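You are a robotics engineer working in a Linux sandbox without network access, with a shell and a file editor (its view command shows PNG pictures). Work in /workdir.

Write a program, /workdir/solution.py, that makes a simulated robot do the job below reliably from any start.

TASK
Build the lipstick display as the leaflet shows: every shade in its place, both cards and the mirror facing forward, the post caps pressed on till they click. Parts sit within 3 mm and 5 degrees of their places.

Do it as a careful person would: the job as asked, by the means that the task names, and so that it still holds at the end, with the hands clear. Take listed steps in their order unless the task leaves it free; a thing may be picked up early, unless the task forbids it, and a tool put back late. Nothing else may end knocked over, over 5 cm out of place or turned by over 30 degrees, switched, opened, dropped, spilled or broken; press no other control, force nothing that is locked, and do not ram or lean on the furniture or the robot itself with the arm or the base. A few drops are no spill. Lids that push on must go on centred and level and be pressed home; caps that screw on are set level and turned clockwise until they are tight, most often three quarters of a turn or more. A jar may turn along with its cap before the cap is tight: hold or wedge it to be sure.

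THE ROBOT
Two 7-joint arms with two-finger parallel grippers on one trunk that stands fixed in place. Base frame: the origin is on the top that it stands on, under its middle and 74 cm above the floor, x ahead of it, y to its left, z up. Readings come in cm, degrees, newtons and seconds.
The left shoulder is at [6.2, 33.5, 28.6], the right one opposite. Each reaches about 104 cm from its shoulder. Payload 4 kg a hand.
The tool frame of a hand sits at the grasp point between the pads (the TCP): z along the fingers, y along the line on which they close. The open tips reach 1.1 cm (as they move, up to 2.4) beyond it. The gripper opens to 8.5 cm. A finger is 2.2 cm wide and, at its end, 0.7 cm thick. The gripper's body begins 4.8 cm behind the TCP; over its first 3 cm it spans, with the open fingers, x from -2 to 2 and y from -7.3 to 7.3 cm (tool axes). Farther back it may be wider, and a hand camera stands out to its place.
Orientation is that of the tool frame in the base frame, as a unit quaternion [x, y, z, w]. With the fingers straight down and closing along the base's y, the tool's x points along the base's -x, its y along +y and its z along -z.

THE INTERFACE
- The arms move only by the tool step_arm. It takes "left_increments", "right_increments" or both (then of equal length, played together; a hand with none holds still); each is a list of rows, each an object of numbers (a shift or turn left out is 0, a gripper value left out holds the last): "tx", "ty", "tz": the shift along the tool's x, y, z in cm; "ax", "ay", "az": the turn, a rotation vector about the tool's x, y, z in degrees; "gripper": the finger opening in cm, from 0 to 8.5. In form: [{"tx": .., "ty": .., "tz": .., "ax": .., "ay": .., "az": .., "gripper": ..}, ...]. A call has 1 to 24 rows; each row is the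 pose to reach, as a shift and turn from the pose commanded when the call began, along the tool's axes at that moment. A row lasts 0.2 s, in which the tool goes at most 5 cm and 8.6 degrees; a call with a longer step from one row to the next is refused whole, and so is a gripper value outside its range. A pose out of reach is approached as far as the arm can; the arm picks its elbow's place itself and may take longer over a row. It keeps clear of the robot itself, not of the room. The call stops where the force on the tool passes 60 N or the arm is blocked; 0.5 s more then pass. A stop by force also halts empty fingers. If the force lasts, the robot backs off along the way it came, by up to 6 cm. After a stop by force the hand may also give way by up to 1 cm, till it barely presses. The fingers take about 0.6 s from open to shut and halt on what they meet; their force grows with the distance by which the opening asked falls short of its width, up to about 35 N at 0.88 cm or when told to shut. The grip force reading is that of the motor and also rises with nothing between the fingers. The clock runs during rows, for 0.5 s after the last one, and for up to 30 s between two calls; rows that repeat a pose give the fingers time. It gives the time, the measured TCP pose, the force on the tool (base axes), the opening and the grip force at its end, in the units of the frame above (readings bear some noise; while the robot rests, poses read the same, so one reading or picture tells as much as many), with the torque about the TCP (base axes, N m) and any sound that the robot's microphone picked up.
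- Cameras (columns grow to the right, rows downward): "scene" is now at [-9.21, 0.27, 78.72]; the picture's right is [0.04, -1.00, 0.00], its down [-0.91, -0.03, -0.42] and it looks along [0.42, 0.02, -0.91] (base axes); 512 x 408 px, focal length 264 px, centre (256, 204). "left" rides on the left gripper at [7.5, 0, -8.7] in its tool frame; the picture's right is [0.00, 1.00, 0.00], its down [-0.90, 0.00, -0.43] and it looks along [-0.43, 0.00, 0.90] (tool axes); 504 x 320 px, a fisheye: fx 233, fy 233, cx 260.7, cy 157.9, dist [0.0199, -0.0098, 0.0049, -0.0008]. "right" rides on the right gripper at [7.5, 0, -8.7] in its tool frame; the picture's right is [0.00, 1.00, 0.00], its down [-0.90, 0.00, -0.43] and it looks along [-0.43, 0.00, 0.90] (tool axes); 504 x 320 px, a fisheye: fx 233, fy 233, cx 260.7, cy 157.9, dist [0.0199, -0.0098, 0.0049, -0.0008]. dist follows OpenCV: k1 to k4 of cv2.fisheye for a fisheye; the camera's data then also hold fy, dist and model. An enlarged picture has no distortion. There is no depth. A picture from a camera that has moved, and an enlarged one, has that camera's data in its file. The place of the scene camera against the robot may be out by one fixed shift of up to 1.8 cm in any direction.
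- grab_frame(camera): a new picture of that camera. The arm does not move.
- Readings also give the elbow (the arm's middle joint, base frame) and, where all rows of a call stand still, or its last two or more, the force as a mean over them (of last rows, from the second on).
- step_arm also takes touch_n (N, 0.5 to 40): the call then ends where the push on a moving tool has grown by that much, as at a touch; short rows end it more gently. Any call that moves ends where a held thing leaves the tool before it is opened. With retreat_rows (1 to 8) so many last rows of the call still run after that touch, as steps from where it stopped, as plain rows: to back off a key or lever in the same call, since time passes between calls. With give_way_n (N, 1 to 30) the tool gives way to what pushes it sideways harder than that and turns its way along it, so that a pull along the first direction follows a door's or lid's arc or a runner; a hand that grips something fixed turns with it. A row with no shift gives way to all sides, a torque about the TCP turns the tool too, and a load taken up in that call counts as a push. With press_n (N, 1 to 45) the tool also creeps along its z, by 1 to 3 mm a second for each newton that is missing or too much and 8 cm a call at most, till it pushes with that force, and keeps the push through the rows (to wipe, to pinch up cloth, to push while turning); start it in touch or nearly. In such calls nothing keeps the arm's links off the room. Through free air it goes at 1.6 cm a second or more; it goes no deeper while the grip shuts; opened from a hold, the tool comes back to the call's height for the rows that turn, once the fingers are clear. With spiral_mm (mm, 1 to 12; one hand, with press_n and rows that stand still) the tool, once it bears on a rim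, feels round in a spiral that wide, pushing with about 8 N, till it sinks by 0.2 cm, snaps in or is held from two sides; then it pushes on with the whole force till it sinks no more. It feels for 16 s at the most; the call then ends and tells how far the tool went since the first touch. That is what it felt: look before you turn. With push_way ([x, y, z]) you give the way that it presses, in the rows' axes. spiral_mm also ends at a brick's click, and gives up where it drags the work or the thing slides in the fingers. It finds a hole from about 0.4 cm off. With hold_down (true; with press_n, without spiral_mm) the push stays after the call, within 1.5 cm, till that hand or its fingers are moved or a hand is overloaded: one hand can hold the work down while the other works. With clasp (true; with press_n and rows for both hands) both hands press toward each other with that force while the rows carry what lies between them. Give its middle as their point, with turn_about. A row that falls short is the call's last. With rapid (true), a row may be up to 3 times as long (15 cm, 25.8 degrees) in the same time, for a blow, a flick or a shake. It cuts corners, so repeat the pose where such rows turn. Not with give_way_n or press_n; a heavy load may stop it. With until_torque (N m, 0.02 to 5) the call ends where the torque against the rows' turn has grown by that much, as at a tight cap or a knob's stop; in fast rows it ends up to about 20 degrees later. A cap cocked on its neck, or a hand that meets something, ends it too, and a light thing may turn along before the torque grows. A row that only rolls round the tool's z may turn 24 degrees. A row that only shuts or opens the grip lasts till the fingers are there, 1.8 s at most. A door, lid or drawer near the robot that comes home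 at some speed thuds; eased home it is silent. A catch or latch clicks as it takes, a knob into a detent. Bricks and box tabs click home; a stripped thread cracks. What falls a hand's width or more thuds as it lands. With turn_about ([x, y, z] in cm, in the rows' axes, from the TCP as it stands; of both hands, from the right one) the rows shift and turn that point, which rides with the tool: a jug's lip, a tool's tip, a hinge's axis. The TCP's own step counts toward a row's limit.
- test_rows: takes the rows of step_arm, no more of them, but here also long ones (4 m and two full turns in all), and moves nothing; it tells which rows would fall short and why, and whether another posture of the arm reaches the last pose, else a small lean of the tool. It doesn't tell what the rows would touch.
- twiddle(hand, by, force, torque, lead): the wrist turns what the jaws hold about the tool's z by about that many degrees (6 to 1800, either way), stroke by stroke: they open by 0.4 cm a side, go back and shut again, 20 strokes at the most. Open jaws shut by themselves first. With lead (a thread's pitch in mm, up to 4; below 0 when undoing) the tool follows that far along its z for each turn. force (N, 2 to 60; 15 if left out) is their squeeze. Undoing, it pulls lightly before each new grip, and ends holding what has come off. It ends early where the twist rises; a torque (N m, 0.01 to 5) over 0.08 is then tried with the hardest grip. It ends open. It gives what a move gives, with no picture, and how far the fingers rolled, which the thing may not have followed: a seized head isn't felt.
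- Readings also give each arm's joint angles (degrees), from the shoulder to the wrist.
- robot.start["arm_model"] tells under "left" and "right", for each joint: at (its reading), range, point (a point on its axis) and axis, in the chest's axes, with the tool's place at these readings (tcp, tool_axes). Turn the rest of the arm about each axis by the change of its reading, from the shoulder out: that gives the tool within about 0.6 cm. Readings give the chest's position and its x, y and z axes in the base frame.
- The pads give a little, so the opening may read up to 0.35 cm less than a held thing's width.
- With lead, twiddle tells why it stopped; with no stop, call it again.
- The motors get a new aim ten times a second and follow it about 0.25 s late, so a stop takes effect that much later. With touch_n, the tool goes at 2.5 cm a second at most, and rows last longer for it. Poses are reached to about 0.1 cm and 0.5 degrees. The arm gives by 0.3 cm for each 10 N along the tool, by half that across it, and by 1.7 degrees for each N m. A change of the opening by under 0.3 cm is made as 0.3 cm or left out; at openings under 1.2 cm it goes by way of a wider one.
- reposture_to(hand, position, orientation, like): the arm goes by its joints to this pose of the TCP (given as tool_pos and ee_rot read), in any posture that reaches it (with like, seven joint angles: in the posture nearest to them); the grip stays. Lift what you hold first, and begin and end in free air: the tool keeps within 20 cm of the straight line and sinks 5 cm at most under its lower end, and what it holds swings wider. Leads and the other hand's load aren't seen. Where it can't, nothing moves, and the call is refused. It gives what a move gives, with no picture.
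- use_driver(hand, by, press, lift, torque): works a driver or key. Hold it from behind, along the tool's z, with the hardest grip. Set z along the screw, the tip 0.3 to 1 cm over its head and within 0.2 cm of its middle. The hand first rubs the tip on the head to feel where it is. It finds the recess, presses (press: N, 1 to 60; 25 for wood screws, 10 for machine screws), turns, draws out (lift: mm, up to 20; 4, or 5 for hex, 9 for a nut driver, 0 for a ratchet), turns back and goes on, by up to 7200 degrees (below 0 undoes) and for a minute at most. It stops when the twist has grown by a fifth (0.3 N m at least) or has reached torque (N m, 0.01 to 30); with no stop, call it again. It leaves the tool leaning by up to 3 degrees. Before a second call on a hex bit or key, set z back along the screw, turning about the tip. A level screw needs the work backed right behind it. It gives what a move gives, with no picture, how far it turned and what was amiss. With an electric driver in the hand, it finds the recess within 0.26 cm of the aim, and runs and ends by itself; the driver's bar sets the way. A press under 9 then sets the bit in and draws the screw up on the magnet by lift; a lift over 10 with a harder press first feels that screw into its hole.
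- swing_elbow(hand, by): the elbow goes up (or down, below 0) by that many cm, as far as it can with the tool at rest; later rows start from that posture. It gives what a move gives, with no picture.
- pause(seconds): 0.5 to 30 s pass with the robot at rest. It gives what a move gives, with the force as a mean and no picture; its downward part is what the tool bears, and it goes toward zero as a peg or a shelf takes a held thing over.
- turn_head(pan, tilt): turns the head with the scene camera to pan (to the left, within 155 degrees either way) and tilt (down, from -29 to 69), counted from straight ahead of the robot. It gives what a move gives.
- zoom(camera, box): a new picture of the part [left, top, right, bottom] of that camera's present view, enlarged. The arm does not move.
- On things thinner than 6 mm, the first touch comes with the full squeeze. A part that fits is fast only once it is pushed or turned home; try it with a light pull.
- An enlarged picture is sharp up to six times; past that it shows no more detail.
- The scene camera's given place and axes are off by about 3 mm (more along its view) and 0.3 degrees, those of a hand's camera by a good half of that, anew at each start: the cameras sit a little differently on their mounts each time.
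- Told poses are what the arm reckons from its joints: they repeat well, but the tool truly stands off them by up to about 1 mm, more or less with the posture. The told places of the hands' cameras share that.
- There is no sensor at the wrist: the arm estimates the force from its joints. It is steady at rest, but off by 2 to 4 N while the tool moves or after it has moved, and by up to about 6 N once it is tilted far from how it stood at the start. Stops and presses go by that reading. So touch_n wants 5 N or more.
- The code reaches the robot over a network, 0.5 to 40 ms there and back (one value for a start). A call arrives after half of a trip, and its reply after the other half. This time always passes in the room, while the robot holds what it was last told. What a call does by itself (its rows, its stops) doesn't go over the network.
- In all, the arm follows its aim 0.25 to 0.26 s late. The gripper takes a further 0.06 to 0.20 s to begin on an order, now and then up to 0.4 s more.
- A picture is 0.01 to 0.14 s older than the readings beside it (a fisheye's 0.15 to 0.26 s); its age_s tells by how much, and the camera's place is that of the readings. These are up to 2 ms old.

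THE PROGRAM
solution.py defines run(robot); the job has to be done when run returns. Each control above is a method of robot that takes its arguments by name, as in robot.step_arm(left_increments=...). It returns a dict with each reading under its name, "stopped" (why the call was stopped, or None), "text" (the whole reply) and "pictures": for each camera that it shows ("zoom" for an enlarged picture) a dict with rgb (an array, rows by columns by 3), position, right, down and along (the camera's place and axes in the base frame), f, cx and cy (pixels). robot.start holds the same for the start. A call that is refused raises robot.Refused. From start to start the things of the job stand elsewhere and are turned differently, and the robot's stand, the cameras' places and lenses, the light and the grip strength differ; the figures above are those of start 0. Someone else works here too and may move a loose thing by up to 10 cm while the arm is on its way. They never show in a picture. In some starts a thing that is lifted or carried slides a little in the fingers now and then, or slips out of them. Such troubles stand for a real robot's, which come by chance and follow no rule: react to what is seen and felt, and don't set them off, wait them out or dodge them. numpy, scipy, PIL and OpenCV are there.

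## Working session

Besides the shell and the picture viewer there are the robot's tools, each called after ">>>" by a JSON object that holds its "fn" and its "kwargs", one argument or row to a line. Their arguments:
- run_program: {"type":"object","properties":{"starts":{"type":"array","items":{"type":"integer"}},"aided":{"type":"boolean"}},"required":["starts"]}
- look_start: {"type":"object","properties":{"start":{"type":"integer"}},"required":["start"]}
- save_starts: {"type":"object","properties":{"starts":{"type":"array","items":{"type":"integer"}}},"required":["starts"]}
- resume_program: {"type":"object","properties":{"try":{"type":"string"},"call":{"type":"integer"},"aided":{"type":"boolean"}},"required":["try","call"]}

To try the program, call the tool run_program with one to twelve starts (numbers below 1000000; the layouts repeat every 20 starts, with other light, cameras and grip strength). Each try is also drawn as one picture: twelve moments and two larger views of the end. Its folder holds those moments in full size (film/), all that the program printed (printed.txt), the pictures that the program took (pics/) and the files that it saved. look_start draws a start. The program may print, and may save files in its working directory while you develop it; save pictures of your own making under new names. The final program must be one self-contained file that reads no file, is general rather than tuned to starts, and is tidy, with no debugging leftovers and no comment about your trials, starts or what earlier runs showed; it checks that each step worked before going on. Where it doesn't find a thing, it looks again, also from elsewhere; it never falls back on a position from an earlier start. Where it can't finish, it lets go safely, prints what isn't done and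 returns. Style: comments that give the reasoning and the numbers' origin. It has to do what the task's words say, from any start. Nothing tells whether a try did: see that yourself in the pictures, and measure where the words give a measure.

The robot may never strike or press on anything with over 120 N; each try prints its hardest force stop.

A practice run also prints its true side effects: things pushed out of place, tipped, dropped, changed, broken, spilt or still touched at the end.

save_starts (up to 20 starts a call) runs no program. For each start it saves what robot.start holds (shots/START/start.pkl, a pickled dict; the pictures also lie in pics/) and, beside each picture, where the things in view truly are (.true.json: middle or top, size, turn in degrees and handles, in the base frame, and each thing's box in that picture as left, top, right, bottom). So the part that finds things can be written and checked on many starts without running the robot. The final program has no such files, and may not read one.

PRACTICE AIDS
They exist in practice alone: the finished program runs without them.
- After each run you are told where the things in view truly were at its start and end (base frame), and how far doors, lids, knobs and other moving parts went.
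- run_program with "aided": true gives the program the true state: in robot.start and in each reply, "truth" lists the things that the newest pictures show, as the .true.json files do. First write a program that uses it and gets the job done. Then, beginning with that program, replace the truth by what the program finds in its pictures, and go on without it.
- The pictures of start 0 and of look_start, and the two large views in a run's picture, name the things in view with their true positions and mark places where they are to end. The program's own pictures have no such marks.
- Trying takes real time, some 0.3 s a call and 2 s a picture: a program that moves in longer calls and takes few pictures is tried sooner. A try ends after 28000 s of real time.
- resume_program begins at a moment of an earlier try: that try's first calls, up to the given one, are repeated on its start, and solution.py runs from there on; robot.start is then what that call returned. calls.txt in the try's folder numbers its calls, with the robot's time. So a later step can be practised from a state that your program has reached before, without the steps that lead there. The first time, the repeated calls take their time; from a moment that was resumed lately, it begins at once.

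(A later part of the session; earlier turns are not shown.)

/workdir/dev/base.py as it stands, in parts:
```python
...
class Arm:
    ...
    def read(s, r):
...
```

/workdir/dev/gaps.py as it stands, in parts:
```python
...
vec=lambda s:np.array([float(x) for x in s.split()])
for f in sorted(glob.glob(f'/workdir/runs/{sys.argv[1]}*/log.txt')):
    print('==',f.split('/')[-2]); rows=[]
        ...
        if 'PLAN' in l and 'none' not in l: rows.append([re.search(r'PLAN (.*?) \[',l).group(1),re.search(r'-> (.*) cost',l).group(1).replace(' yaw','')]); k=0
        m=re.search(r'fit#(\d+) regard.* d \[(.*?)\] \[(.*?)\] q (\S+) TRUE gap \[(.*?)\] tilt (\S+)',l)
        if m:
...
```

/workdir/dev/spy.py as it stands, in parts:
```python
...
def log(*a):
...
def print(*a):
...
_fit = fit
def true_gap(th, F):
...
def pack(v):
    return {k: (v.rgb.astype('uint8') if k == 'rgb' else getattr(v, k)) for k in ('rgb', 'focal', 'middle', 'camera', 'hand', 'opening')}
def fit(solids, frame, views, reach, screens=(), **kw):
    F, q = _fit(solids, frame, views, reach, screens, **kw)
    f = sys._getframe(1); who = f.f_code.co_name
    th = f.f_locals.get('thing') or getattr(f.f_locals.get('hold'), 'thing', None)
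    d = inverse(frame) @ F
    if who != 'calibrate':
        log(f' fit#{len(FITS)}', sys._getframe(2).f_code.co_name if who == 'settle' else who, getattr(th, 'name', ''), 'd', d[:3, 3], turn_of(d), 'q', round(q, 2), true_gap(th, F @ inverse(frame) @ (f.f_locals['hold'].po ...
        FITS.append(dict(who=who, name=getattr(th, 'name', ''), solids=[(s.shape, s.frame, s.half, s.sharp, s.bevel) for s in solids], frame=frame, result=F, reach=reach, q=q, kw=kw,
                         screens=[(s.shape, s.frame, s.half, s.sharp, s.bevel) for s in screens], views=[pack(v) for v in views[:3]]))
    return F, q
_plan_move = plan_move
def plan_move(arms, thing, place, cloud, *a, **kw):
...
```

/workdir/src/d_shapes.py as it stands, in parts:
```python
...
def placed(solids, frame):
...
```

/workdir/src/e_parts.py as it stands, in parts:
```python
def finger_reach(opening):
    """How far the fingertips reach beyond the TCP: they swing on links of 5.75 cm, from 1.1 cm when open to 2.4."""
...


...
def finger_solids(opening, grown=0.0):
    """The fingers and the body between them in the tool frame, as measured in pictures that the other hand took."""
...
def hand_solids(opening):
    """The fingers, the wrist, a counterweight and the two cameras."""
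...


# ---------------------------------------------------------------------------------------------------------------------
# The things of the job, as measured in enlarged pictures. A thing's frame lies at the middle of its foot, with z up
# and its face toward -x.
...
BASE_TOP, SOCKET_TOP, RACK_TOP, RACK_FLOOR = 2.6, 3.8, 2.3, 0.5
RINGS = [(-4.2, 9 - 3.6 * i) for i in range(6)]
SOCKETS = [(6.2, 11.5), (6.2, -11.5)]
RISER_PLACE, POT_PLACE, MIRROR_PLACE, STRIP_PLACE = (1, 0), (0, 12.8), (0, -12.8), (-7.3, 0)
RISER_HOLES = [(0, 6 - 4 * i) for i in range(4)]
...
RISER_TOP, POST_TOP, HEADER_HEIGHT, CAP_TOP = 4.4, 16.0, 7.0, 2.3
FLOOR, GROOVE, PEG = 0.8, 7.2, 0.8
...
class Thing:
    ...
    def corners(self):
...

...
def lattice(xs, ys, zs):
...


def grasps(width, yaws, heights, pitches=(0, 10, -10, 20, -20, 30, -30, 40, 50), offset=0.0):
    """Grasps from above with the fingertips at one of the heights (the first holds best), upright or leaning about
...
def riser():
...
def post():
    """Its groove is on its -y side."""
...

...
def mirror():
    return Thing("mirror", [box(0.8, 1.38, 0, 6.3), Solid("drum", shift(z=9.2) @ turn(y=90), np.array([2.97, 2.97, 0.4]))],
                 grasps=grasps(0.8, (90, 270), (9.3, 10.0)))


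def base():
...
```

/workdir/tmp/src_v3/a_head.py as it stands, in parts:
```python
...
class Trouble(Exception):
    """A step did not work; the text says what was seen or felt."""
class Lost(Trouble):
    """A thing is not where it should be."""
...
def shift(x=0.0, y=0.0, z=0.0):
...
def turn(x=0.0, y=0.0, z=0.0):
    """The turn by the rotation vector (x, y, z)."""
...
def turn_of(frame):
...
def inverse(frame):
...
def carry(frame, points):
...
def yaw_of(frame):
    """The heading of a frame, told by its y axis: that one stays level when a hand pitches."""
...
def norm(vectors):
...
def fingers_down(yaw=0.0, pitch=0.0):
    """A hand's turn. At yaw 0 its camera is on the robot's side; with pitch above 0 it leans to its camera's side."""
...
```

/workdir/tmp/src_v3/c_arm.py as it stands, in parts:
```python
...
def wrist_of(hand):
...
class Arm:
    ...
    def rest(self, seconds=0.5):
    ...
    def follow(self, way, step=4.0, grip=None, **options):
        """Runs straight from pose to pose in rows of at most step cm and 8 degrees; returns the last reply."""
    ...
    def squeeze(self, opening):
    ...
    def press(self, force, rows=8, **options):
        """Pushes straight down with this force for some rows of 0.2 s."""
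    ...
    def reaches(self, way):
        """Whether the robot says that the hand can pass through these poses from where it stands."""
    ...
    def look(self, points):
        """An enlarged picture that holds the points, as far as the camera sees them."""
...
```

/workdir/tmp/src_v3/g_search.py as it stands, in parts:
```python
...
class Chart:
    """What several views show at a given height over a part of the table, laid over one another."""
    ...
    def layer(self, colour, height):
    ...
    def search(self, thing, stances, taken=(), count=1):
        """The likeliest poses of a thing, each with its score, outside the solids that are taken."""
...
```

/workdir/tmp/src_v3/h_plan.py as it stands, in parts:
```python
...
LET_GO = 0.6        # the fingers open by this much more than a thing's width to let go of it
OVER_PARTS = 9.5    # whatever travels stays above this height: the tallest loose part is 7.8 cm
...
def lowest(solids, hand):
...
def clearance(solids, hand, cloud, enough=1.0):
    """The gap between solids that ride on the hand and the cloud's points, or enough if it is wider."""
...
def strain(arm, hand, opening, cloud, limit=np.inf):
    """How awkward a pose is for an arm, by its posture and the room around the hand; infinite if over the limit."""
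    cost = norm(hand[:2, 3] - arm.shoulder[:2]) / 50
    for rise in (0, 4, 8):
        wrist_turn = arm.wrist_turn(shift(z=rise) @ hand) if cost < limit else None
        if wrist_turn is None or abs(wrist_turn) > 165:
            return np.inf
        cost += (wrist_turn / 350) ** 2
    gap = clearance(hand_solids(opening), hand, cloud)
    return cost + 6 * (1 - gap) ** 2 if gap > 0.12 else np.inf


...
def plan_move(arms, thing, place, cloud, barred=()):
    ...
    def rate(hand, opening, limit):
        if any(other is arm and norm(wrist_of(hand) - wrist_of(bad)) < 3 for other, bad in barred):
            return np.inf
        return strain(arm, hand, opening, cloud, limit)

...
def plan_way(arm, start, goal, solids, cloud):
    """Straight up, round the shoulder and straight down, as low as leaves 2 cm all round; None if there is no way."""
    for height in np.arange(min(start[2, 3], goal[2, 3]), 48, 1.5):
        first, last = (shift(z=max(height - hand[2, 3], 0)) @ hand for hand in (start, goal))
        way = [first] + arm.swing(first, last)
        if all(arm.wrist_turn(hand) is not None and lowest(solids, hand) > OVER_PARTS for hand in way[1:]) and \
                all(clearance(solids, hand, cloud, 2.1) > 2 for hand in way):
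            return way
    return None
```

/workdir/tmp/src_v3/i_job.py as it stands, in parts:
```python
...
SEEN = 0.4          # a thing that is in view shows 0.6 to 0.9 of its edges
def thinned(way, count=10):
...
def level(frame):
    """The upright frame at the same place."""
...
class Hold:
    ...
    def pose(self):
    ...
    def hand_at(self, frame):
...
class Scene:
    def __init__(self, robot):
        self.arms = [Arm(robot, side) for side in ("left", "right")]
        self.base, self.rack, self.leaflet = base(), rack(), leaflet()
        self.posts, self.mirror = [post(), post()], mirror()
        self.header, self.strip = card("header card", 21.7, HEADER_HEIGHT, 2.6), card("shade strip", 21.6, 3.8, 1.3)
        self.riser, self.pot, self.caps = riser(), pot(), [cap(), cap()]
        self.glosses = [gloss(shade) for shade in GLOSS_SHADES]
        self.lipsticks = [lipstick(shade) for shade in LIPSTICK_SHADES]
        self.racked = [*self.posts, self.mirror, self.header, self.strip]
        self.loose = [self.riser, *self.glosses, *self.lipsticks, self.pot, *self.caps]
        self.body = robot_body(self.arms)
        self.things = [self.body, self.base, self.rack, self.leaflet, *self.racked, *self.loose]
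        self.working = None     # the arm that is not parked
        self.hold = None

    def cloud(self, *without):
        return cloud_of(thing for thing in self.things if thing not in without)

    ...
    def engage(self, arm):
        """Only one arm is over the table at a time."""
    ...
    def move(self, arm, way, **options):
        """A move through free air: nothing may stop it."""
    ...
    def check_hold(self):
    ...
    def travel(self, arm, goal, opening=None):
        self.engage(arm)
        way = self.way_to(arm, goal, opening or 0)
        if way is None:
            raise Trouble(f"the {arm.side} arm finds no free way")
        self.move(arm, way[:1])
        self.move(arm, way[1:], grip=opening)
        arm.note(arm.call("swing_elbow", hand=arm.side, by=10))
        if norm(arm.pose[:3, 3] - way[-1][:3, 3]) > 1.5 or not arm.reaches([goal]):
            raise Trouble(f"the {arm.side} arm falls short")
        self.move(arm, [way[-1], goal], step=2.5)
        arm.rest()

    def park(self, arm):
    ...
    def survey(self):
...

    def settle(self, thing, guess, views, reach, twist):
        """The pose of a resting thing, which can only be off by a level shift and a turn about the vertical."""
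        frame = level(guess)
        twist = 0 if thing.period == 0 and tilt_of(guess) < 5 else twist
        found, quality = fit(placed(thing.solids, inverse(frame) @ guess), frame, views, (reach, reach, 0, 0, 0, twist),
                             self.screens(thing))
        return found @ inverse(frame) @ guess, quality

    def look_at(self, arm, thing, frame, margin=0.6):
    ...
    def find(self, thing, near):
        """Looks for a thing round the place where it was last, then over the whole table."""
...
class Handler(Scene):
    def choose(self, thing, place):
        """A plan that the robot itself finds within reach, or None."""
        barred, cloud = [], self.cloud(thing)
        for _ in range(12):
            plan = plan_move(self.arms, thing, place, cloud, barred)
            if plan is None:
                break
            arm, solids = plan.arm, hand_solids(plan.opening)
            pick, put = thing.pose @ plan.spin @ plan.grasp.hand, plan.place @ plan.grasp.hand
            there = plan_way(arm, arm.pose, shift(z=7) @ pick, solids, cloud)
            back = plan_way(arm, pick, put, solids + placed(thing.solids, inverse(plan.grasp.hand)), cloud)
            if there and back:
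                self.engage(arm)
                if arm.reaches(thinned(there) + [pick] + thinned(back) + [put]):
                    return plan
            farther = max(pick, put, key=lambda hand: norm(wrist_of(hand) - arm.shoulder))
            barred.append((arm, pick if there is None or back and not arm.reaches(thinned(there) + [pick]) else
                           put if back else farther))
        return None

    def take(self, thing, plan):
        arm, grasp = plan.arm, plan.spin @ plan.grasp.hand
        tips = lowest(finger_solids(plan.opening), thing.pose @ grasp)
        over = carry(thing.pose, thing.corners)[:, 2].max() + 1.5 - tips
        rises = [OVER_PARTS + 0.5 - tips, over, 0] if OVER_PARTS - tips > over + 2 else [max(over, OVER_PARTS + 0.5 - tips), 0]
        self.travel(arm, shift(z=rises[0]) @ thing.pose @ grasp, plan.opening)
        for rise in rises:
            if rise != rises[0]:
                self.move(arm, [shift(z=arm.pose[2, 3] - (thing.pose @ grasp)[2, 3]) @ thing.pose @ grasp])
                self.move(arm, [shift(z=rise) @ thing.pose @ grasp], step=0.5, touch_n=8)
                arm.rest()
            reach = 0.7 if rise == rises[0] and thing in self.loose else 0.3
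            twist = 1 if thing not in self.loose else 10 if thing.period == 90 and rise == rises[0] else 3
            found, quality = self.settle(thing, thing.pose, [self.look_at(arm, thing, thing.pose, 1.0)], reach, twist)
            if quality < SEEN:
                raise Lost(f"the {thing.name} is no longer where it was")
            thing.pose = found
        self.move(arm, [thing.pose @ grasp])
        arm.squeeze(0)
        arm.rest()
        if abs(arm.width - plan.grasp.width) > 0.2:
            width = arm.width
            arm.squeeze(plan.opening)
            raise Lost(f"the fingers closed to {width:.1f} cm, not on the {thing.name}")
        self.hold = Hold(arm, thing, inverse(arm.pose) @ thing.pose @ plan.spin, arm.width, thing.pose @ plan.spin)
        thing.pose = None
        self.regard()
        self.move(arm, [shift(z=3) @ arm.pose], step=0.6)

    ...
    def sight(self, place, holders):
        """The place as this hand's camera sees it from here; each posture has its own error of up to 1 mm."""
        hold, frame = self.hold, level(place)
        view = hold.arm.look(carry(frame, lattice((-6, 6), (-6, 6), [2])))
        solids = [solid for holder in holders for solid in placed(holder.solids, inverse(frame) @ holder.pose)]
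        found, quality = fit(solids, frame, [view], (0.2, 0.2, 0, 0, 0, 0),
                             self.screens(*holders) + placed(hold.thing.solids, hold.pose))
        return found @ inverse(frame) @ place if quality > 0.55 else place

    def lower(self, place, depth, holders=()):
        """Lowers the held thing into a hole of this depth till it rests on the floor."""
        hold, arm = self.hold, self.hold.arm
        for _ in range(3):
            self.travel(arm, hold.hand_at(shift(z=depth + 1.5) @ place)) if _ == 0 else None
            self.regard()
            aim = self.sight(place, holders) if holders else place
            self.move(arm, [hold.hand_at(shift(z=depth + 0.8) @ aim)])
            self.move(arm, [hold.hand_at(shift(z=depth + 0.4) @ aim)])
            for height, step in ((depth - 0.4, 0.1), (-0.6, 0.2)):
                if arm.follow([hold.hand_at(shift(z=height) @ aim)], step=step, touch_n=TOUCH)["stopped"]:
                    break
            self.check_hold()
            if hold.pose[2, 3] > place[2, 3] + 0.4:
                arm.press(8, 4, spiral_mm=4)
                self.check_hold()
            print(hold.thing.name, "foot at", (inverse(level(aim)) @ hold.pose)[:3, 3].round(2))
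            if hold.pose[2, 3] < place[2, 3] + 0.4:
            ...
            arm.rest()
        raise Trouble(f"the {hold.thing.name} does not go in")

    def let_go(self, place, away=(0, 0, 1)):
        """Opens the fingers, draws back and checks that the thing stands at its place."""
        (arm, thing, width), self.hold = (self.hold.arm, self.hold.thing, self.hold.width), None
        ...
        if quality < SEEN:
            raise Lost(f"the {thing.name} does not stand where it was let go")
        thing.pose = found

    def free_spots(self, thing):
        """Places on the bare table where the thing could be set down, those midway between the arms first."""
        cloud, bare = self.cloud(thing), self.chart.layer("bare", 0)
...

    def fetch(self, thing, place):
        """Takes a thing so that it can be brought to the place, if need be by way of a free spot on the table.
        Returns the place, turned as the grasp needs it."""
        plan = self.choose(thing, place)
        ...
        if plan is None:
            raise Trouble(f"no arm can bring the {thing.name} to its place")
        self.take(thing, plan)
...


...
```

```bash
cd /workdir && python3 - <<'E'
p='src/i_job.py'; s=open(p).read()
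a=s.index('# ---------------------------------------------------------------------------------------------------------------------\n# Taking and placing')
open('src/i_scene.py','w').write(s[:a].rstrip('\n')+'\n')
import os; os.remove(p)
p='src/i_scene.py'; s=open(p).read()
s=s.replace('''        self.hold = None

    def cloud''','''        self.hold = None
        self.barred = []        # arms with poses that they have turned out not to reach

    def cloud''')
s=s.replace('''        if way is None:
            raise Trouble(f"the {arm.side} arm finds no free way")
''','''        if way is None:
            self.barred.append((arm, goal))
            raise Trouble(f"the {arm.side} arm finds no free way")
''')
s=s.replace('''not arm.reaches([goal]):
            raise''','''not arm.reaches([goal]):
            self.barred.append((arm, goal))
            raise''')
s=s.replace('''    def settle(self, thing, guess, views, reach, twist):
        """The pose of a resting thing, which can only be off by a level shift and a turn about the vertical."""''','''    def settle(self, thing, guess, views, reach, twist, rise=0):
        """The pose of a resting thing, which can only be off by a shift and a turn about the vertical."""''')
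s=s.replace("views, (reach, reach, 0, 0, 0, twist),\n                             self.screens(thing))","views,\n                             (reach, reach, rise, 0, 0, twist), self.screens(thing))")
open(p,'w').write(s)
p='src/h_plan.py'; s=open(p).read()
s=s.replace('''    gap = clearance(hand_solids(opening), hand, cloud)
    return cost + 6 * (1 - gap) ** 2 if gap > 0.12 else np.inf
''','''    gap = 1.0
    for rise in (0, 3, 6):
        gap = clearance(hand_solids(opening), shift(z=rise) @ hand, cloud, gap)
        if gap < 0.12 or cost + 6 * (1 - gap) ** 2 > limit:
            return np.inf
    return cost + 6 * (1 - gap) ** 2
''')
s=s.replace("norm(wrist_of(hand) - wrist_of(bad)) < 3","norm((wrist_of(hand) - wrist_of(bad))[:2]) < 3")
s=s.replace("np.arange(min(start[2, 3], goal[2, 3]), 48, 1.5)","range(int(min(start[2, 3], goal[2, 3])), 48)")
open(p,'w').write(s)
p='src/e_parts.py'; s=open(p).read()
s=s.replace("grasps=grasps(0.8, (90, 270), (9.3, 10.0)))","grasps=grasps(0.8, (90, 270), (9.3, 10.0), (0, 10, 20, 30, 40, -10, -20, -30)))")
open(p,'w').write(s)
E
cat > src/j_handler.py <<'E'


# ---------------------------------------------------------------------------------------------------------------------
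# Taking and placing
# ---------------------------------------------------------------------------------------------------------------------

TOUCH = 6           # the force reading wanders by up to 4 N
# The holes leave 0.06 cm a side, about what a picture tells. A foot that lands on the rim is lifted and tried again at
# these offsets along and across the camera's view; along it, a picture tells least.
HOPS = sorted(itertools.product((0, 0.1, -0.1, 0.2, -0.2, 0.3, -0.3), (0, 0.07, -0.07, 0.14, -0.14)),
              key=lambda hop: norm(np.multiply(hop, (0.7, 1))))[:21]


def hovers(thing, hand, opening):
    """The heights over a grasp from which the hand looks at a thing: over all parts, just over this one, and round it."""
    tips = lowest(finger_solids(opening), hand)
    over_all, over_it = OVER_PARTS + 0.5 - tips, carry(thing.pose, thing.corners)[:, 2].max() + 1.5 - tips
    return [over_all, over_it, 0] if over_all > over_it + 2.5 else [max(over_all, over_it), 0]


class Handler(Scene):
    def choose(self, thing, place):
        """A plan that the robot itself finds within reach, or None."""
        barred, cloud = list(self.barred), self.cloud(thing)
        for _ in range(12):
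            plan = plan_move(self.arms, thing, place, cloud, barred)
            if plan is None:
                break
            arm, solids = plan.arm, hand_solids(plan.opening)
            pick, put = thing.pose @ plan.spin @ plan.grasp.hand, plan.place @ plan.grasp.hand
            there = plan_way(arm, arm.pose, shift(z=hovers(thing, pick, plan.opening)[0]) @ pick, solids, self.cloud())
            back = plan_way(arm, pick, put, solids + placed(thing.solids, inverse(plan.grasp.hand)), cloud)
            if there and back:
                self.engage(arm)
                if arm.reaches(thinned(there) + [pick] + thinned(back) + [put]):
                    return plan
            farther = max(pick, put, key=lambda hand: norm(wrist_of(hand) - arm.shoulder))
            barred.append((arm, pick if there is None or back and not arm.reaches(thinned(there) + [pick]) else
                           put if back else farther))
        return None

    def take(self, thing, plan):
        """Comes down on a thing in stages with a look at each, since it may be moved while the arm is on its way."""
        arm, grasp = plan.arm, plan.spin @ plan.grasp.hand
        rises = hovers(thing, thing.pose @ grasp, plan.opening)
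        self.travel(arm, shift(z=rises[0]) @ thing.pose @ grasp, plan.opening)
        for last, rise in zip([None] + rises, rises):
            if last:
                self.move(arm, [shift(z=last) @ thing.pose @ grasp])
                self.move(arm, [shift(z=rise) @ thing.pose @ grasp], step=0.5, touch_n=8)
                arm.rest()
            reach = 0.3 if last or thing not in self.loose else 0.7
            twist = 1 if thing not in self.loose else 3 if last or thing.period != 90 else 10
            found, quality = self.settle(thing, thing.pose, [self.look_at(arm, thing, thing.pose, 1.0)], reach, twist)
            if quality < SEEN:
                raise Lost(f"the {thing.name} is no longer where it was")
            thing.pose = found
        self.move(arm, [thing.pose @ grasp])
        arm.squeeze(0)
        arm.rest()
        width, view = arm.width, self.look_at(arm, thing, thing.pose)
        found, quality = self.settle(thing, thing.pose, [view], 0.15, 0)
        if abs(width - plan.grasp.width) > 0.2 or quality < SEEN:
            arm.squeeze(plan.opening)
            raise Lost(f"the fingers closed to {width:.1f} cm, not on the {thing.name}")
        self.hold = Hold(arm, thing, inverse(view.hand) @ found @ plan.spin, width, found @ plan.spin)
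        thing.pose = None
        self.move(arm, [shift(z=3) @ arm.pose], step=0.6)

    def regard(self):
        """Looks how the held thing sits now: it can slide down between the pads and swing about them."""
        hold = self.hold
        self.check_hold()
        view, screens = self.look_at(hold.arm, hold.thing, hold.pose), self.screens()
        pads = level(view.hand @ shift(z=finger_reach(hold.width) - 0.9)) @ turn(z=yaw_of(view.hand))
        sits = inverse(pads) @ hold.pose
        solids = placed(hold.thing.solids, sits)
        slid, _ = fit(solids, pads, [view], (0, 0, 1.3, 0, 4, 0), screens)
        still, slid = (fit(solids, start, [view], (0, 0.1, 0.1, 0.3, 0.4, 0.2), screens) for start in (pads, slid))
        found, quality = slid if slid[1] > still[1] + 0.02 else still      # in doubt it has not moved
        if quality > SEEN:
            hold.grip = inverse(view.hand) @ found @ sits

    def sight(self, place, depth, holders):
        """The place as this hand's camera sees it from here; each posture has its own error of up to 1 mm."""
        hold, frame = self.hold, level(place)
        foot = hold.thing.corners[:, :2].max(0)
        view = hold.arm.look(carry(place, lattice(*np.outer(foot + 4, (1, -1)), [depth])))
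        solids = [solid for holder in holders for solid in placed(holder.solids, inverse(frame) @ holder.pose)]
        found, quality = fit(solids, frame, [view], (0.2, 0.2, 0, 0, 0, 0.2 * (foot.max() > 5)),
                             self.screens(*holders) + placed(hold.thing.solids, hold.pose))
        return found @ inverse(frame) @ place if quality > 0.5 else place

    def sink(self, aim, depth):
        """Lowers the held thing from just over the rim till it touches; tells whether that is on the floor."""
        hold, arm = self.hold, self.hold.arm
        foot = hold.thing.corners[hold.thing.corners[:, 2] < 1]
        for height, step, touch in ((depth - 0.6, 0.1, TOUCH), (-0.6, 0.2, TOUCH), (-0.6, 0.1, 2 * TOUCH)):
            if arm.follow([hold.hand_at(shift(z=height) @ aim)], step=step, touch_n=touch)["stopped"] or height < 0:
                arm.rest()
                self.regard()
                gap = carry(hold.pose, foot)[:, 2].max() - aim[2, 3]
                print(hold.thing.name, "foot at", (inverse(level(aim)) @ hold.pose)[:3, 3].round(2), round(gap, 2))
                if gap < 0.45 or gap > depth - 0.3:
                    return gap < 0.45
        return False

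    def lower(self, place, depth, holders=()):
        """Brings the held thing down into a hole of this depth; returns where it then stands."""
        hold, arm = self.hold, self.hold.arm
        self.travel(arm, hold.hand_at(shift(z=depth + 2.5) @ place))
        self.regard()
        for hop in [(0, 0)] + HOPS:
            self.move(arm, [hold.hand_at(shift(z=depth + 1) @ place)])
            arm.rest()
            self.regard()
            seen = self.sight(place, depth, holders) if holders else place
            aim = shift(*carry(turn(z=yaw_of(arm.pose)), (*hop, 0))) @ seen
            for height in (0.7, 0.4):       # the second move makes up for what the first has missed
                self.move(arm, [hold.hand_at(shift(z=depth + height) @ aim)])
            if self.sink(aim, depth):
                return seen
            self.move(arm, [shift(z=max(place[2, 3] + depth + 1 - hold.pose[2, 3], 0.5)) @ arm.pose], step=0.6)
        raise Trouble(f"the {hold.thing.name} does not go in")

    def let_go(self, place, away=(0, 0, 1)):
        """Opens the fingers, draws back and checks that the thing stands at its place."""
        (arm, thing, width), self.hold = (self.hold.arm, self.hold.thing, self.hold.width), None
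        thing.pose = place
        arm.squeeze(max(width + LET_GO, 1.3))       # under 1.2 cm the fingers go by way of a wider opening
        self.move(arm, [shift(*np.multiply(away, 7)) @ arm.pose], step=1.0)
        arm.rest()
        view = self.look_at(arm, thing, place)
        self.settle(thing, place, [view], 0.1, 0.5, 1.0)
        found, quality = self.settle(thing, place, [view], 0.25, 1)
        if quality < SEEN:
            raise Lost(f"the {thing.name} does not stand where it was let go")
        thing.pose = found

    def free_spots(self, thing):
        """Places on the bare table where the thing could be set down, those midway between the arms first."""
        cloud, bare = self.cloud(thing), self.chart.layer("bare", 0)
        for x, y in sorted(itertools.product(range(12, 60, 4), range(-56, 60, 4)), key=lambda at: norm(np.subtract(at, (24, 0)))):
            place = shift(x, y) @ turn(z=180 * round(yaw_of(thing.pose) / 180) * (thing.period == 180))
            cells = ((carry(place, thing.skin)[:, :2] - self.chart.low) / Chart.CELL).astype(int)
            if bare[tuple(cells.T)].mean() > 0.6 and clearance(thing.solids, shift(z=0.2) @ place, cloud, 3.1) > 3:
                yield place

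    def fetch(self, thing, place):
        """Takes a thing so that it can be brought to the place, if need be by way of a free spot on the table.
        Returns the place, turned as the grasp needs it."""
        plan = self.choose(thing, place)
        if plan is None and thing in self.loose:
            cloud = self.cloud(thing)
            for spot in itertools.islice(self.free_spots(thing), 40):
                onward = plan_move(self.arms, replace(thing, pose=spot), place, cloud, self.barred)
                first = onward and self.choose(thing, spot)
                if first:
                    self.take(thing, first)
                    self.let_go(self.lower(first.place, 0))
                    plan = self.choose(thing, place)
                    break
        if plan is None:
            raise Trouble(f"no arm can bring the {thing.name} to its place")
        self.take(thing, plan)
        return plan.place
E
cat > src/k_job.py <<'E'


# ---------------------------------------------------------------------------------------------------------------------
# The job
# ---------------------------------------------------------------------------------------------------------------------

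class Builder(Handler):
    def insert(self, thing, place, depth, holders):
        self.let_go(self.lower(self.fetch(thing, place), depth, holders))

    def into_base(self, thing, spot, yaw=0, rim=BASE_TOP):
        self.insert(thing, self.base.pose @ shift(*spot, FLOOR) @ turn(z=yaw), rim - FLOOR, [self.base])

    def slide_header(self, thing):
        left, right = (post.pose[:3, 3] for post in self.posts)
        middle = shift(*(left + right) / 2) @ turn(z=np.degrees(np.arctan2(*(right - left)[:2] * (1, -1))))
        self.insert(thing, middle @ shift(z=POST_TOP - GROOVE), GROOVE, self.posts)

    def cap_post(self, thing, holder):
        clicks = sum(arm.clicks for arm in self.arms)
        self.insert(thing, holder.pose @ shift(z=POST_TOP), PEG, [holder])
        arm = self.working
        top = level(thing.pose) @ shift(z=CAP_TOP + finger_reach(0)) @ fingers_down(yaw_of(arm.pose))
        self.move(arm, [shift(z=3) @ top], grip=0.0)
        self.move(arm, [shift(z=0.6) @ top])
        arm.follow([shift(z=-0.5) @ top], step=0.1, touch_n=TOUCH)
        for force in (15, 25, 35, 45):
            if sum(arm.clicks for arm in self.arms) == clicks:
                arm.press(force)
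        self.move(arm, [shift(z=5) @ top], step=1.0)
        if sum(arm.clicks for arm in self.arms) == clicks:
            raise Trouble("the post cap did not click")

    def set_riser(self, thing):
        home = self.base.pose @ shift(*RISER_PLACE, FLOOR)
        entry = self.base.pose @ shift(*RISER_PLACE, BASE_TOP) @ shift(x=-2.05) @ turn(y=-8.6) @ shift(2, 0, -0.85)
        place = self.fetch(thing, entry)
        hold, arm = self.hold, self.hold.arm
        self.travel(arm, hold.hand_at(shift(-0.5, 0, 2) @ place))
        self.regard()
        place = self.sight(place, 1, [self.base])
        self.move(arm, [hold.hand_at(shift(z=1.2) @ place)])
        arm.follow([hold.hand_at(place)], step=0.1, touch_n=TOUCH)
        self.let_go(home, (-0.2, 0, 1.2))

    def steps(self):
        """The leaflet's steps, in its order."""
        yield self.posts[0], lambda thing: self.into_base(thing, SOCKETS[0], 0, SOCKET_TOP)
        yield self.posts[1], lambda thing: self.into_base(thing, SOCKETS[1], 180, SOCKET_TOP)
        yield self.header, self.slide_header
        for thing, holder in zip(self.caps, self.posts):
            yield thing, lambda thing: self.cap_post(thing, holder)
        yield self.riser, self.set_riser
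        for thing, hole in zip(self.glosses, RISER_HOLES):
            yield thing, lambda thing: self.insert(thing, self.riser.pose @ shift(*hole, RISER_TOP - 1.8), 1.8, [self.riser])
        for thing, spot in ((self.strip, STRIP_PLACE), (self.mirror, MIRROR_PLACE), (self.pot, POT_PLACE), *zip(self.lipsticks, RINGS)):
            yield thing, lambda thing: self.into_base(thing, spot)

    def build(self):
        self.survey()
        for thing, step in self.steps():
            near, self.barred = None, []
            for attempt in range(4):
                try:
                    if thing.pose is None:
                        self.find(thing, near)
                    step(thing)
                    break
                except Trouble as trouble:
                    print(trouble)
                    if self.hold or attempt == 3 or isinstance(trouble, Lost) and thing not in self.loose:
                        raise
                    near = self.working.pose[:3, 3]
                    self.move(self.working, [shift(z=6) @ self.working.pose], step=1.5)
                    if isinstance(trouble, Lost):
                        thing.pose = None
        self.park(self.working)
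        print("The display is built.")


def run(robot):
    try:
        Builder(robot).build()
    except Trouble as trouble:
        print("Not done:", trouble)
E
python3 - <<'E'
p='/workdir/dev/spy.py'; s=open(p).read()
a=s.index('def fit(solids'); b=s.index('_plan_move = plan_move')
s=s[:a]+'''PACKS = {}
def fit(solids, frame, views, reach, screens=(), **kw):
    F, q = _fit(solids, frame, views, reach, screens, **kw)
    f = sys._getframe(1)
    if f.f_code.co_name == '<genexpr>': f = f.f_back
    who = f.f_code.co_name; L = f.f_locals
    th = L.get('thing') or getattr(L.get('hold'), 'thing', None)
    d = inverse(L['pads'] if who == 'regard' else frame) @ F
    if who != 'calibrate':
        T = F @ L['sits'] if who == 'regard' else F @ inverse(frame) @ L['guess'] if who == 'settle' else None
        who = f.f_back.f_code.co_name if who == 'settle' else who + '/' + f.f_back.f_code.co_name if who == 'regard' else who
        gap = true_gap(th, T) if T is not None else ''
        if not (who.startswith('regard') and reach[2] > 1):
            log(f' fit#{len(FITS)}', who, getattr(th, 'name', ''), 'd', d[:3, 3], turn_of(d), 'q', round(q, 2), gap)
        for v in views[:3]:
            if not hasattr(v, 'packed'): v.packed = pack(v)
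        FITS.append(dict(who=who, name=getattr(th, 'name', ''), solids=[(s.shape, s.frame, s.half, s.sharp, s.bevel) for s in solids], frame=frame, result=F, reach=reach, q=q, T=T, gap=gap,
                         screens=[(s.shape, s.frame, s.half, s.sharp, s.bevel) for s in screens], views=[v.packed for v in views[:3]]))
    return F, q
_regard = Handler.regard
def regard(self):
    h = self.hold; before = h.pose; _regard(self); d = inverse(level(before) @ turn(z=yaw_of(h.arm.pose))) @ h.pose @ inverse(before) @ level(before) @ turn(z=yaw_of(h.arm.pose))
    log(' REGARD', h.thing.name, 'foot moved', d[:3, 3], turn_of(d), true_gap(h.thing, h.pose))
Handler.regard = regard
'''+s[b:]
s=s.replace("who + '/' + f.f_back.f_code.co_name","who + '/' + f.f_back.f_back.f_code.co_name")
open(p,'w').write(s)
E
cat > dev/sum.py <<'E'
# compact summary of logs: python sum.py 014
import sys,glob,re
vec=lambda s:[float(x) for x in s.split()]
for f in sorted(glob.glob(f'/workdir/runs/{sys.argv[1]}*/log.txt'),key=lambda f:int(f.split('start')[-1].split('/')[0])):
    print('==',f.split('/')[-2]); L=open(f).read().split('\n')
    for l in L:
        show=any(w in l for w in (' test ','spiral','CRASH','none','cpu','NOTE')) or ('heard' in l and 'snap' not in l) or ('stopped' in l and 'TOUCH' not in l)
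        if 'PRINT' in l:
            m=re.search(r'foot at \[(.*?)\] (\S+)',l)
            show=not m or max(map(abs,vec(m.group(1))+[float(m.group(2))]))>.3
        m=re.search(r'REGARD.*moved \[(.*?)\] \[(.*?)\]',l)
        if m and (max(map(abs,vec(m.group(1))))>.2 or max(map(abs,vec(m.group(2))))>1.2): show=True
        m=re.search(r'TRUE gap \[(.*?)\] tilt (\S+)',l)
        if m and max(map(abs,vec(m.group(1))))>.32 and ' spot ' not in l and ' regard' not in l: show=True
        m=re.search(r' q ([\d.]+)',l)
        if m and float(m.group(1))<.5 and ' spot ' not in l: show=True
        if show: print(re.sub(r'\s+',' ',l)[:int(sys.argv[2]) if len(sys.argv)>2 else 170])
E
dev/mk.sh
```

```text
ok
```

>>> {"fn": "run_program", "kwargs": {
  "starts": [0,2,6,7],
  "aided": true
}}

```text
start 0: the program ran to its end; ended at 731 s after 687 calls; force stops 0; side effects: none; picture: runs/016_start0/film.png
truly, at the start (base frame, cm): grooved post middle [42.0, 40.0, 8.9], turned -90.0 degrees; grooved post middle [42.0, 34.0, 8.9], turned -90.0 degrees; header card middle [46.3, 31.5, 4.0], turned -90.0 degrees; shade strip middle [37.7, 31.5, 2.4], turned -90.0 degrees; round mirror middle [42.0, 24.5, 6.6], turned -90.0 degrees; gloss riser middle [26.3, 33.0, 2.2], turned -62.0 degrees; wand pot middle [20.1, 47.5, 3.4], turned -1.0 degrees; red tester lipstick middle [8.1, -17.9, 3.6], turned -90.0 degrees; orange tester lipstick middle [23.0, -48.4, 3.6], turned -11.0 degrees; pink tester lipstick middle [7.7, -13.1, 3.6], turned 119.0 degrees; purple tester lipstick middle [27.7, -35.3, 3.6], turned 53.0 degrees; beige tester lipstick middle [20.1, -11.9, 3.6], turned -122.0 degrees; brown tester lipstick middle [22.9, -41.2, 3.6], turned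 -136.0 degrees; pink tester gloss middle [36.9, -38.8, 3.9], turned -94.0 degrees; orange tester gloss middle [41.7, -37.3, 3.9], turned -79.0 degrees; red tester gloss middle [36.6, -23.8, 3.9], turned -63.0 degrees
truly, at the end (base frame, cm): grooved post middle [39.2, 10.5, 9.2], turned -90.0 degrees; grooved post middle [39.2, -12.5, 9.2], turned 90.0 degrees; header card middle [39.1, -1.0, 13.1], turned -90.0 degrees; shade strip middle [37.7, 31.6, 2.4], turned -90.0 degrees; round mirror middle [42.0, 24.5, 6.6], turned -90.0 degrees; gloss riser middle [33.9, -1.0, 3.0], turned -90.0 degrees; wand pot middle [20.1, 47.5, 3.4], turned -1.0 degrees; red tester lipstick middle [8.1, -17.9, 3.6], turned -90.0 degrees; orange tester lipstick middle [23.0, -48.4, 3.6], turned -11.0 degrees; pink tester lipstick middle [7.7, -13.1, 3.6], turned 119.0 degrees; purple tester lipstick middle [27.7, -35.3, 3.6], turned 53.0 degrees; beige tester lipstick middle [20.1, -11.9, 3.6], turned -122.0 degrees; brown tester lipstick middle [22.9, -41.2, 3.6], turned -136.0 degrees; pink tester gloss middle [33.9, 5.1, 7.3], turned -90.0 degrees; orange tester gloss middle [33.9, 1.0, 7.3], turned -90.0 degrees; red tester gloss middle [33.9, -2.9, 7.3], turned -90.0 degrees
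Not done: the shade strip has slipped out of the fingers

start 2: the program ran to its end; ended at 1097 s after 1040 calls; force stops 0; side effects: lb strip is still touched; picture: runs/016_start2/film.png
truly, at the start (base frame, cm): grooved post middle [37.0, 35.0, 8.9], turned -90.0 degrees; grooved post middle [37.0, 29.0, 8.9], turned -90.0 degrees; header card middle [41.3, 26.5, 4.0], turned -90.0 degrees; shade strip middle [32.7, 26.5, 2.4], turned -90.0 degrees; round mirror middle [37.0, 19.5, 6.6], turned -90.0 degrees; gloss riser middle [25.9, 20.4, 2.2], turned -90.0 degrees; wand pot middle [14.2, -13.3, 3.4], turned -45.0 degrees; red tester lipstick middle [3.7, -12.1, 3.6], turned -13.0 degrees; orange tester lipstick middle [42.9, -2.8, 3.6], turned -5.0 degrees; pink tester lipstick middle [39.8, -60.1, 3.6], turned -128.0 degrees; purple tester lipstick middle [25.1, -30.9, 3.6], turned -168.0 degrees; beige tester lipstick middle [30.8, -51.2, 3.6], turned -6.0 degrees; brown tester lipstick middle [16.1, -31.9, 3.6], turned 88.0 degrees; pink tester gloss middle [26.3, -46.6, 3.9], turned -85.0 degrees; orange tester gloss middle [39.6, -38.5, 3.9], turned -110.0 degrees; red tester gloss middle [32.1, -30.1, 3.9], turned -79.0 degrees
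truly, at the end (base frame, cm): grooved post middle [34.2, 5.5, 9.2], turned -90.0 degrees; grooved post middle [34.2, -17.5, 9.2], turned 90.0 degrees; header card middle [34.2, -6.0, 13.1], turned -90.0 degrees; shade strip middle [20.6, -5.8, 4.7], turned -90.0 degrees; round mirror middle [37.0, 19.5, 6.6], turned -90.0 degrees; gloss riser middle [29.0, -6.0, 3.0], turned -90.0 degrees; wand pot middle [14.2, -13.3, 3.4], turned -45.0 degrees; red tester lipstick middle [3.7, -12.1, 3.6], turned -13.0 degrees; orange tester lipstick middle [42.9, -2.8, 3.6], turned -5.0 degrees; pink tester lipstick middle [39.8, -60.1, 3.6], turned -128.0 degrees; purple tester lipstick middle [25.1, -30.9, 3.6], turned -168.0 degrees; beige tester lipstick middle [30.8, -51.2, 3.6], turned -6.0 degrees; brown tester lipstick middle [16.1, -31.9, 3.6], turned 88.0 degrees; pink tester gloss middle [29.0, 0.0, 7.3], turned -90.0 degrees; orange tester gloss middle [28.9, -4.0, 7.3], turned -90.0 degrees; red tester gloss middle [28.9, -8.0, 7.3], turned -90.0 degrees
Not done: the shade strip does not go in

start 6: the program ran to its end; ended at 1299 s after 1150 calls; force stops 0; side effects: none; picture: runs/016_start6/film.png
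truly, at the start (base frame, cm): grooved post middle [37.0, 40.0, 8.9], turned -90.0 degrees; grooved post middle [37.0, 34.0, 8.9], turned -90.0 degrees; header card middle [41.3, 31.5, 4.0], turned -90.0 degrees; shade strip middle [32.7, 31.5, 2.4], turned -90.0 degrees; round mirror middle [37.0, 24.5, 6.6], turned -90.0 degrees; gloss riser middle [16.9, 49.0, 2.2], turned -5.0 degrees; wand pot middle [10.1, 6.7, 3.4], turned 119.0 degrees; red tester lipstick middle [40.4, -7.8, 3.6], turned 140.0 degrees; orange tester lipstick middle [14.8, -4.2, 3.6], turned 10.0 degrees; pink tester lipstick middle [16.5, -32.5, 3.6], turned 102.0 degrees; purple tester lipstick middle [30.2, -44.8, 3.6], turned -60.0 degrees; beige tester lipstick middle [22.5, -44.8, 3.6], turned -169.0 degrees; brown tester lipstick middle [14.8, -15.1, 3.6], turned 57.0 degrees; pink tester gloss middle [27.3, -32.3, 3.9], turned -75.0 degrees; orange tester gloss middle [39.6, -36.8, 3.9], turned -104.0 degrees; red tester gloss middle [32.8, -26.1, 3.9], turned -122.0 degrees
truly, at the end (base frame, cm): grooved post middle [34.2, 10.5, 9.2], turned -90.0 degrees; grooved post middle [34.2, -12.5, 9.2], turned 90.0 degrees; header card middle [34.2, -1.0, 13.1], turned -90.0 degrees; shade strip middle [20.7, -1.1, 2.7], turned -90.0 degrees; round mirror middle [28.0, -13.8, 6.9], turned -90.0 degrees; gloss riser middle [29.1, -0.9, 3.0], turned -90.0 degrees; wand pot middle [28.0, 11.8, 4.2], turned -30.0 degrees; red tester lipstick middle [23.8, 8.0, 4.4], turned -145.0 degrees; orange tester lipstick middle [23.9, 4.4, 4.4], turned -5.0 degrees; pink tester lipstick middle [23.8, 0.8, 4.4], turned -64.0 degrees; purple tester lipstick middle [23.8, -2.8, 4.4], turned 90.0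 degrees; beige tester lipstick middle [23.8, -6.5, 4.4], turned -19.0 degrees; brown tester lipstick middle [23.8, -10.0, 4.4], turned 116.0 degrees; pink tester gloss middle [29.0, 5.0, 7.3], turned -90.0 degrees; orange tester gloss middle [29.0, 1.1, 7.3], turned -90.0 degrees; red tester gloss middle [29.1, -3.0, 7.3], turned -90.0 degrees
The display is built.

start 7: the program ran to its end; ended at 584 s after 519 calls; force stops 0; side effects: none; picture: runs/016_start7/film.png
truly, at the start (base frame, cm): grooved post middle [37.0, 45.0, 8.9], turned -90.0 degrees; grooved post middle [37.0, 39.0, 8.9], turned -90.0 degrees; header card middle [41.3, 36.5, 4.0], turned -90.0 degrees; shade strip middle [32.7, 36.5, 2.4], turned -90.0 degrees; round mirror middle [37.0, 29.5, 6.6], turned -90.0 degrees; gloss riser middle [22.3, 38.7, 2.2], turned -86.0 degrees; wand pot middle [49.3, 28.5, 3.4], turned -174.0 degrees; red tester lipstick middle [12.7, -2.9, 3.6], turned -72.0 degrees; orange tester lipstick middle [20.1, -27.1, 3.6], turned 93.0 degrees; pink tester lipstick middle [23.7, -38.1, 3.6], turned -97.0 degrees; purple tester lipstick middle [20.0, -22.5, 3.6], turned 142.0 degrees; beige tester lipstick middle [29.8, -20.2, 3.6], turned -179.0 degrees; brown tester lipstick middle [18.6, -41.5, 3.6], turned 144.0 degrees; pink tester gloss middle [24.8, -31.6, 3.9], turned -91.0 degrees; orange tester gloss middle [30.2, -26.3, 3.9], turned -74.0 degrees; red tester gloss middle [37.8, -20.2, 3.9], turned -114.0 degrees
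truly, at the end (base frame, cm): grooved post middle [34.2, 15.5, 9.2], turned -90.0 degrees; grooved post middle [34.2, -7.5, 9.2], turned 90.0 degrees; header card middle [34.3, 4.0, 13.1], turned -90.0 degrees; shade strip middle [32.7, 36.5, 2.4], turned -90.0 degrees; round mirror middle [37.0, 29.5, 6.6], turned -90.0 degrees; gloss riser middle [22.3, 38.7, 2.2], turned -86.0 degrees; wand pot middle [49.3, 28.5, 3.4], turned -174.0 degrees; red tester lipstick middle [12.7, -2.9, 3.6], turned -72.0 degrees; orange tester lipstick middle [20.1, -27.1, 3.6], turned 93.0 degrees; pink tester lipstick middle [23.7, -38.1, 3.6], turned -97.0 degrees; purple tester lipstick middle [20.0, -22.5, 3.6], turned 142.0 degrees; beige tester lipstick middle [29.8, -20.2, 3.6], turned -179.0 degrees; brown tester lipstick middle [18.6, -41.5, 3.6], turned 144.0 degrees; pink tester gloss middle [24.8, -31.6, 3.9], turned -91.0 degrees; orange tester gloss middle [30.2, -26.3, 3.9], turned -74.0 degrees; red tester gloss middle [37.8, -20.2, 3.9], turned -114.0 degrees
Not done: no arm can bring the gloss riser to its place
```

```bash
cd /workdir; python3 dev/sum.py 016 150 | cut -c1-150 | awk '/==/{n=0} n++<24'
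```

```text
== 016_start0
[316 335s] REGARD post foot moved [-0.02 0.09 -0.21] [ 0.3 0.04 -0.09] TRUE gap [0.19 0.01 0.08] tilt 0 yaw 90.0
[369 394s] fit#61 let_go header card d [-0.09 -0.05 0.44] [ 0. 0. -0.08] q 0.99 TRUE gap [ 0.01 -0.05 -0.44] tilt 0 yaw -90.0
[687 731s] step l 5 {} pos [37.86 35.89 8.35] F [1.3 1.3 0.7] w 0.0 28.0 | stopped in row 5 (left hand): the held thing left the tool 
[687 731s] PRINT the shade strip has slipped out of the fingers
[687 731s] PRINT Not done: the shade strip has slipped out of the fingers
[687 731s] cpu 42 MB 591
== 016_start2
[368 401s] fit#61 let_go header card d [-0.03 0.07 1.5 ] [ 0. 0. -0.] q 0.94 TRUE gap [-0.15 -0.1 -1.5 ] tilt 0 yaw -90.0
[436 489s] fit#80 take post cap d [ 0.05 -0.25 0. ] [0. 0. 0.] q 0.1 
[436 489s] PRINT the post cap is no longer where it was
[465 517s] PRINT the right arm falls short
[467 518s] test right hand would fall short: row 2, 3, 4, 5, 6, 7, 8, 9 (row 2: the arm would meet the other arm; short by 0.6 cm and 7.0 degrees; ano
[468 518s] test right hand would fall short: row 2, 3, 4, 5, 6, 7, 8, 9 (row 2: the arm would meet the other arm; short by 0.6 cm and 7.0 degrees; ano
[469 518s] test right hand would fall short: row 2, 3, 4, 5, 6, 7, 8, 9, 10, 11, 12, 13, 14, 15, 16 (row 2: the arm would meet the other arm; short by
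[470 518s] test right hand would fall short: row 2, 3, 4, 5, 6, 7, 8, 9, 10, 11 (row 2: the arm would meet the other arm; short by 0.4 cm and 14.0 deg
[474 524s] PRINT the right arm falls short
[476 525s] test right hand would fall short: row 2, 3, 4, 5, 6, 7, 8 (row 2: the arm would meet the other arm; short by 0.6 cm and 7.0 degrees; anothe
[477 525s] test right hand would fall short: row 2, 3, 4, 5, 6, 7, 8 (row 2: the arm would meet the other arm; short by 0.6 cm and 7.0 degrees; anothe
[478 525s] test right hand would fall short: row 2, 3, 4, 5, 6, 7, 8, 9, 10, 11, 12, 13, 14, 15, 16 (row 2: the arm would meet the other arm; short by
[479 525s] test right hand would fall short: row 2, 3, 4, 5, 6, 7, 8, 9, 10, 11 (row 2: the arm would meet the other arm; short by 0.3 cm and 14.0 deg
[526 586s] REGARD post cap foot moved [ 0.14 0.02 -0.1 ] [-0.12 -4.06 -0.04] 
[765 857s] fit#173 regard/lower shade strip d [ 0. 0. -0.08] [-0. 0.76 0.15] q 0.49 TRUE gap [-0.1 -0.24 0.17] tilt 0 yaw -90.0
[765 857s] REGARD shade strip foot moved [ 0.06 0.01 -0.91] [-0.09 -0.93 0.07] TRUE gap [-0.09 -0.19 0.93] tilt 0 yaw -90.0
[768 858s] REGARD shade strip foot moved [-0.15 -0.02 -0.25] [-0.1 1.9 -0.14] TRUE gap [-0.11 -0.31 1.19] tilt 1 yaw -90.0
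[775 866s] fit#180 regard/sink shade strip d [ 0. -0.01 0.06] [-0. 0.01 0.03] q 0.42 TRUE gap [-0.09 -0.29 1.34] tilt 4 yaw -90.0
[775 866s] REGARD shade strip foot moved [-0.16 0.03 0.89] [ 0.02 1.84 -0.06] TRUE gap [-0.11 -0.37 0.53] tilt 4 yaw -90.0
[775 866s] PRINT shade strip foot at [0.06 0.08 0.47] 0.66
[778 870s] REGARD shade strip foot moved [ 0.21 -0.03 0.75] [ 0.04 -3.26 0.07] TRUE gap [-0.14 -0.29 -0.24] tilt 5 yaw -90.0
[778 870s] PRINT shade strip foot at [-0.01 -0.21 1.14] 1.6
[782 872s] fit#186 regard/lower shade strip d [ 0. 0. -0.] [-0. -0.39 0.02] q 0.43 TRUE gap [-0.12 -0.34 -0.23] tilt 2 yaw -90.0
== 016_start6
[368 391s] fit#59 let_go header card d [0.04 0.05 0.74] [ 0. 0. -0.14] q 0.97 TRUE gap [ 0.07 -0.05 -0.74] tilt 0 yaw -90.0
[454 488s] REGARD post cap foot moved [ 0.05 0. -0.01] [ 0.11 -1.39 -0.01] 
[470 508s] PLAN gloss riser [17. 48.89 0. ] yaw 84.7 tilt 0.0 none
[588 643s] fit#127 sight pink gloss d [0. 0. 0.] [0. 0. 0.] q 0.0 
[594 651s] fit#129 regard/sink pink gloss d [0. 0. 0.] [0. 0. 0.] q 0.0 TRUE gap [0.13 0.07 0.03] tilt 1 yaw -90.0
[594 651s] fit#130 regard/sink pink gloss d [0. 0. 0.] [0. 0. 0.] q 0.0 TRUE gap [0.13 0.07 0.03] tilt 1 yaw -90.0
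[747 811s] fit#183 regard/lower shade strip d [ 0. -0. 0.04] [ 0. 0.15 -0.13] q 0.43 TRUE gap [ 0.05 -0.33 0.03] tilt 0 yaw -90.0
[747 811s] REGARD shade strip foot moved [ 0.2 -0.05 1.09] [ 0.04 -3.98 -0.32] TRUE gap [ 0.05 -0.24 -1.03] tilt 0 yaw -90.0
[750 813s] REGARD shade strip foot moved [ 0.28 -0.01 -0.18] [ 0.06 -5.98 0.02] TRUE gap [ 0.03 -0.12 -0.89] tilt 4 yaw -90.0
[757 821s] REGARD shade strip foot moved [-0.23 -0. -0.69] [ 0.04 3.48 -0.1 ] TRUE gap [ 0.12 -0.32 0.67] tilt 0 yaw -90.0
[757 821s] PRINT shade strip foot at [-0.05 0.38 -0.67] 0.13
[761 825s] fit#192 let_go shade strip d [-0.02 -0.11 1.01] [ 0. 0. -0.14] q 0.98 TRUE gap [ 0.08 0.03 -1.01] tilt 0 yaw -90.0
[945 1050s] PRINT the left arm finds no free way
[1150 1299s] PRINT The display is built.
[1150 1299s] cpu 93 MB 592
== 016_start7
[368 390s] fit#61 let_go header card d [-0.05 0.31 4.59] [ 0. 0. -0.19] q 0.89 TRUE gap [ 0.06 -0.35 -4.59] tilt 1 yaw -90.0
[465 507s] PRINT the right arm finds no free way
[516 575s] PLAN gloss riser [22.27 38.77 0. ] yaw 4.4 tilt 0.0 none
[516 575s] PRINT no arm can bring the gloss riser to its place
[517 578s] PLAN gloss riser [22.27 38.77 0. ] yaw 4.4 tilt 0.0 none
[517 578s] PRINT no arm can bring the gloss riser to its place
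[518 581s] PLAN gloss riser [22.27 38.77 0. ] yaw 4.4 tilt 0.0 none
[518 581s] PRINT no arm can bring the gloss riser to its place
[519 584s] PLAN gloss riser [22.27 38.77 0. ] yaw 4.4 tilt 0.0 none
[519 584s] PRINT no arm can bring the gloss riser to its place
[519 584s] PRINT Not done: no arm can bring the gloss riser to its place
[519 584s] cpu 55 MB 569
```

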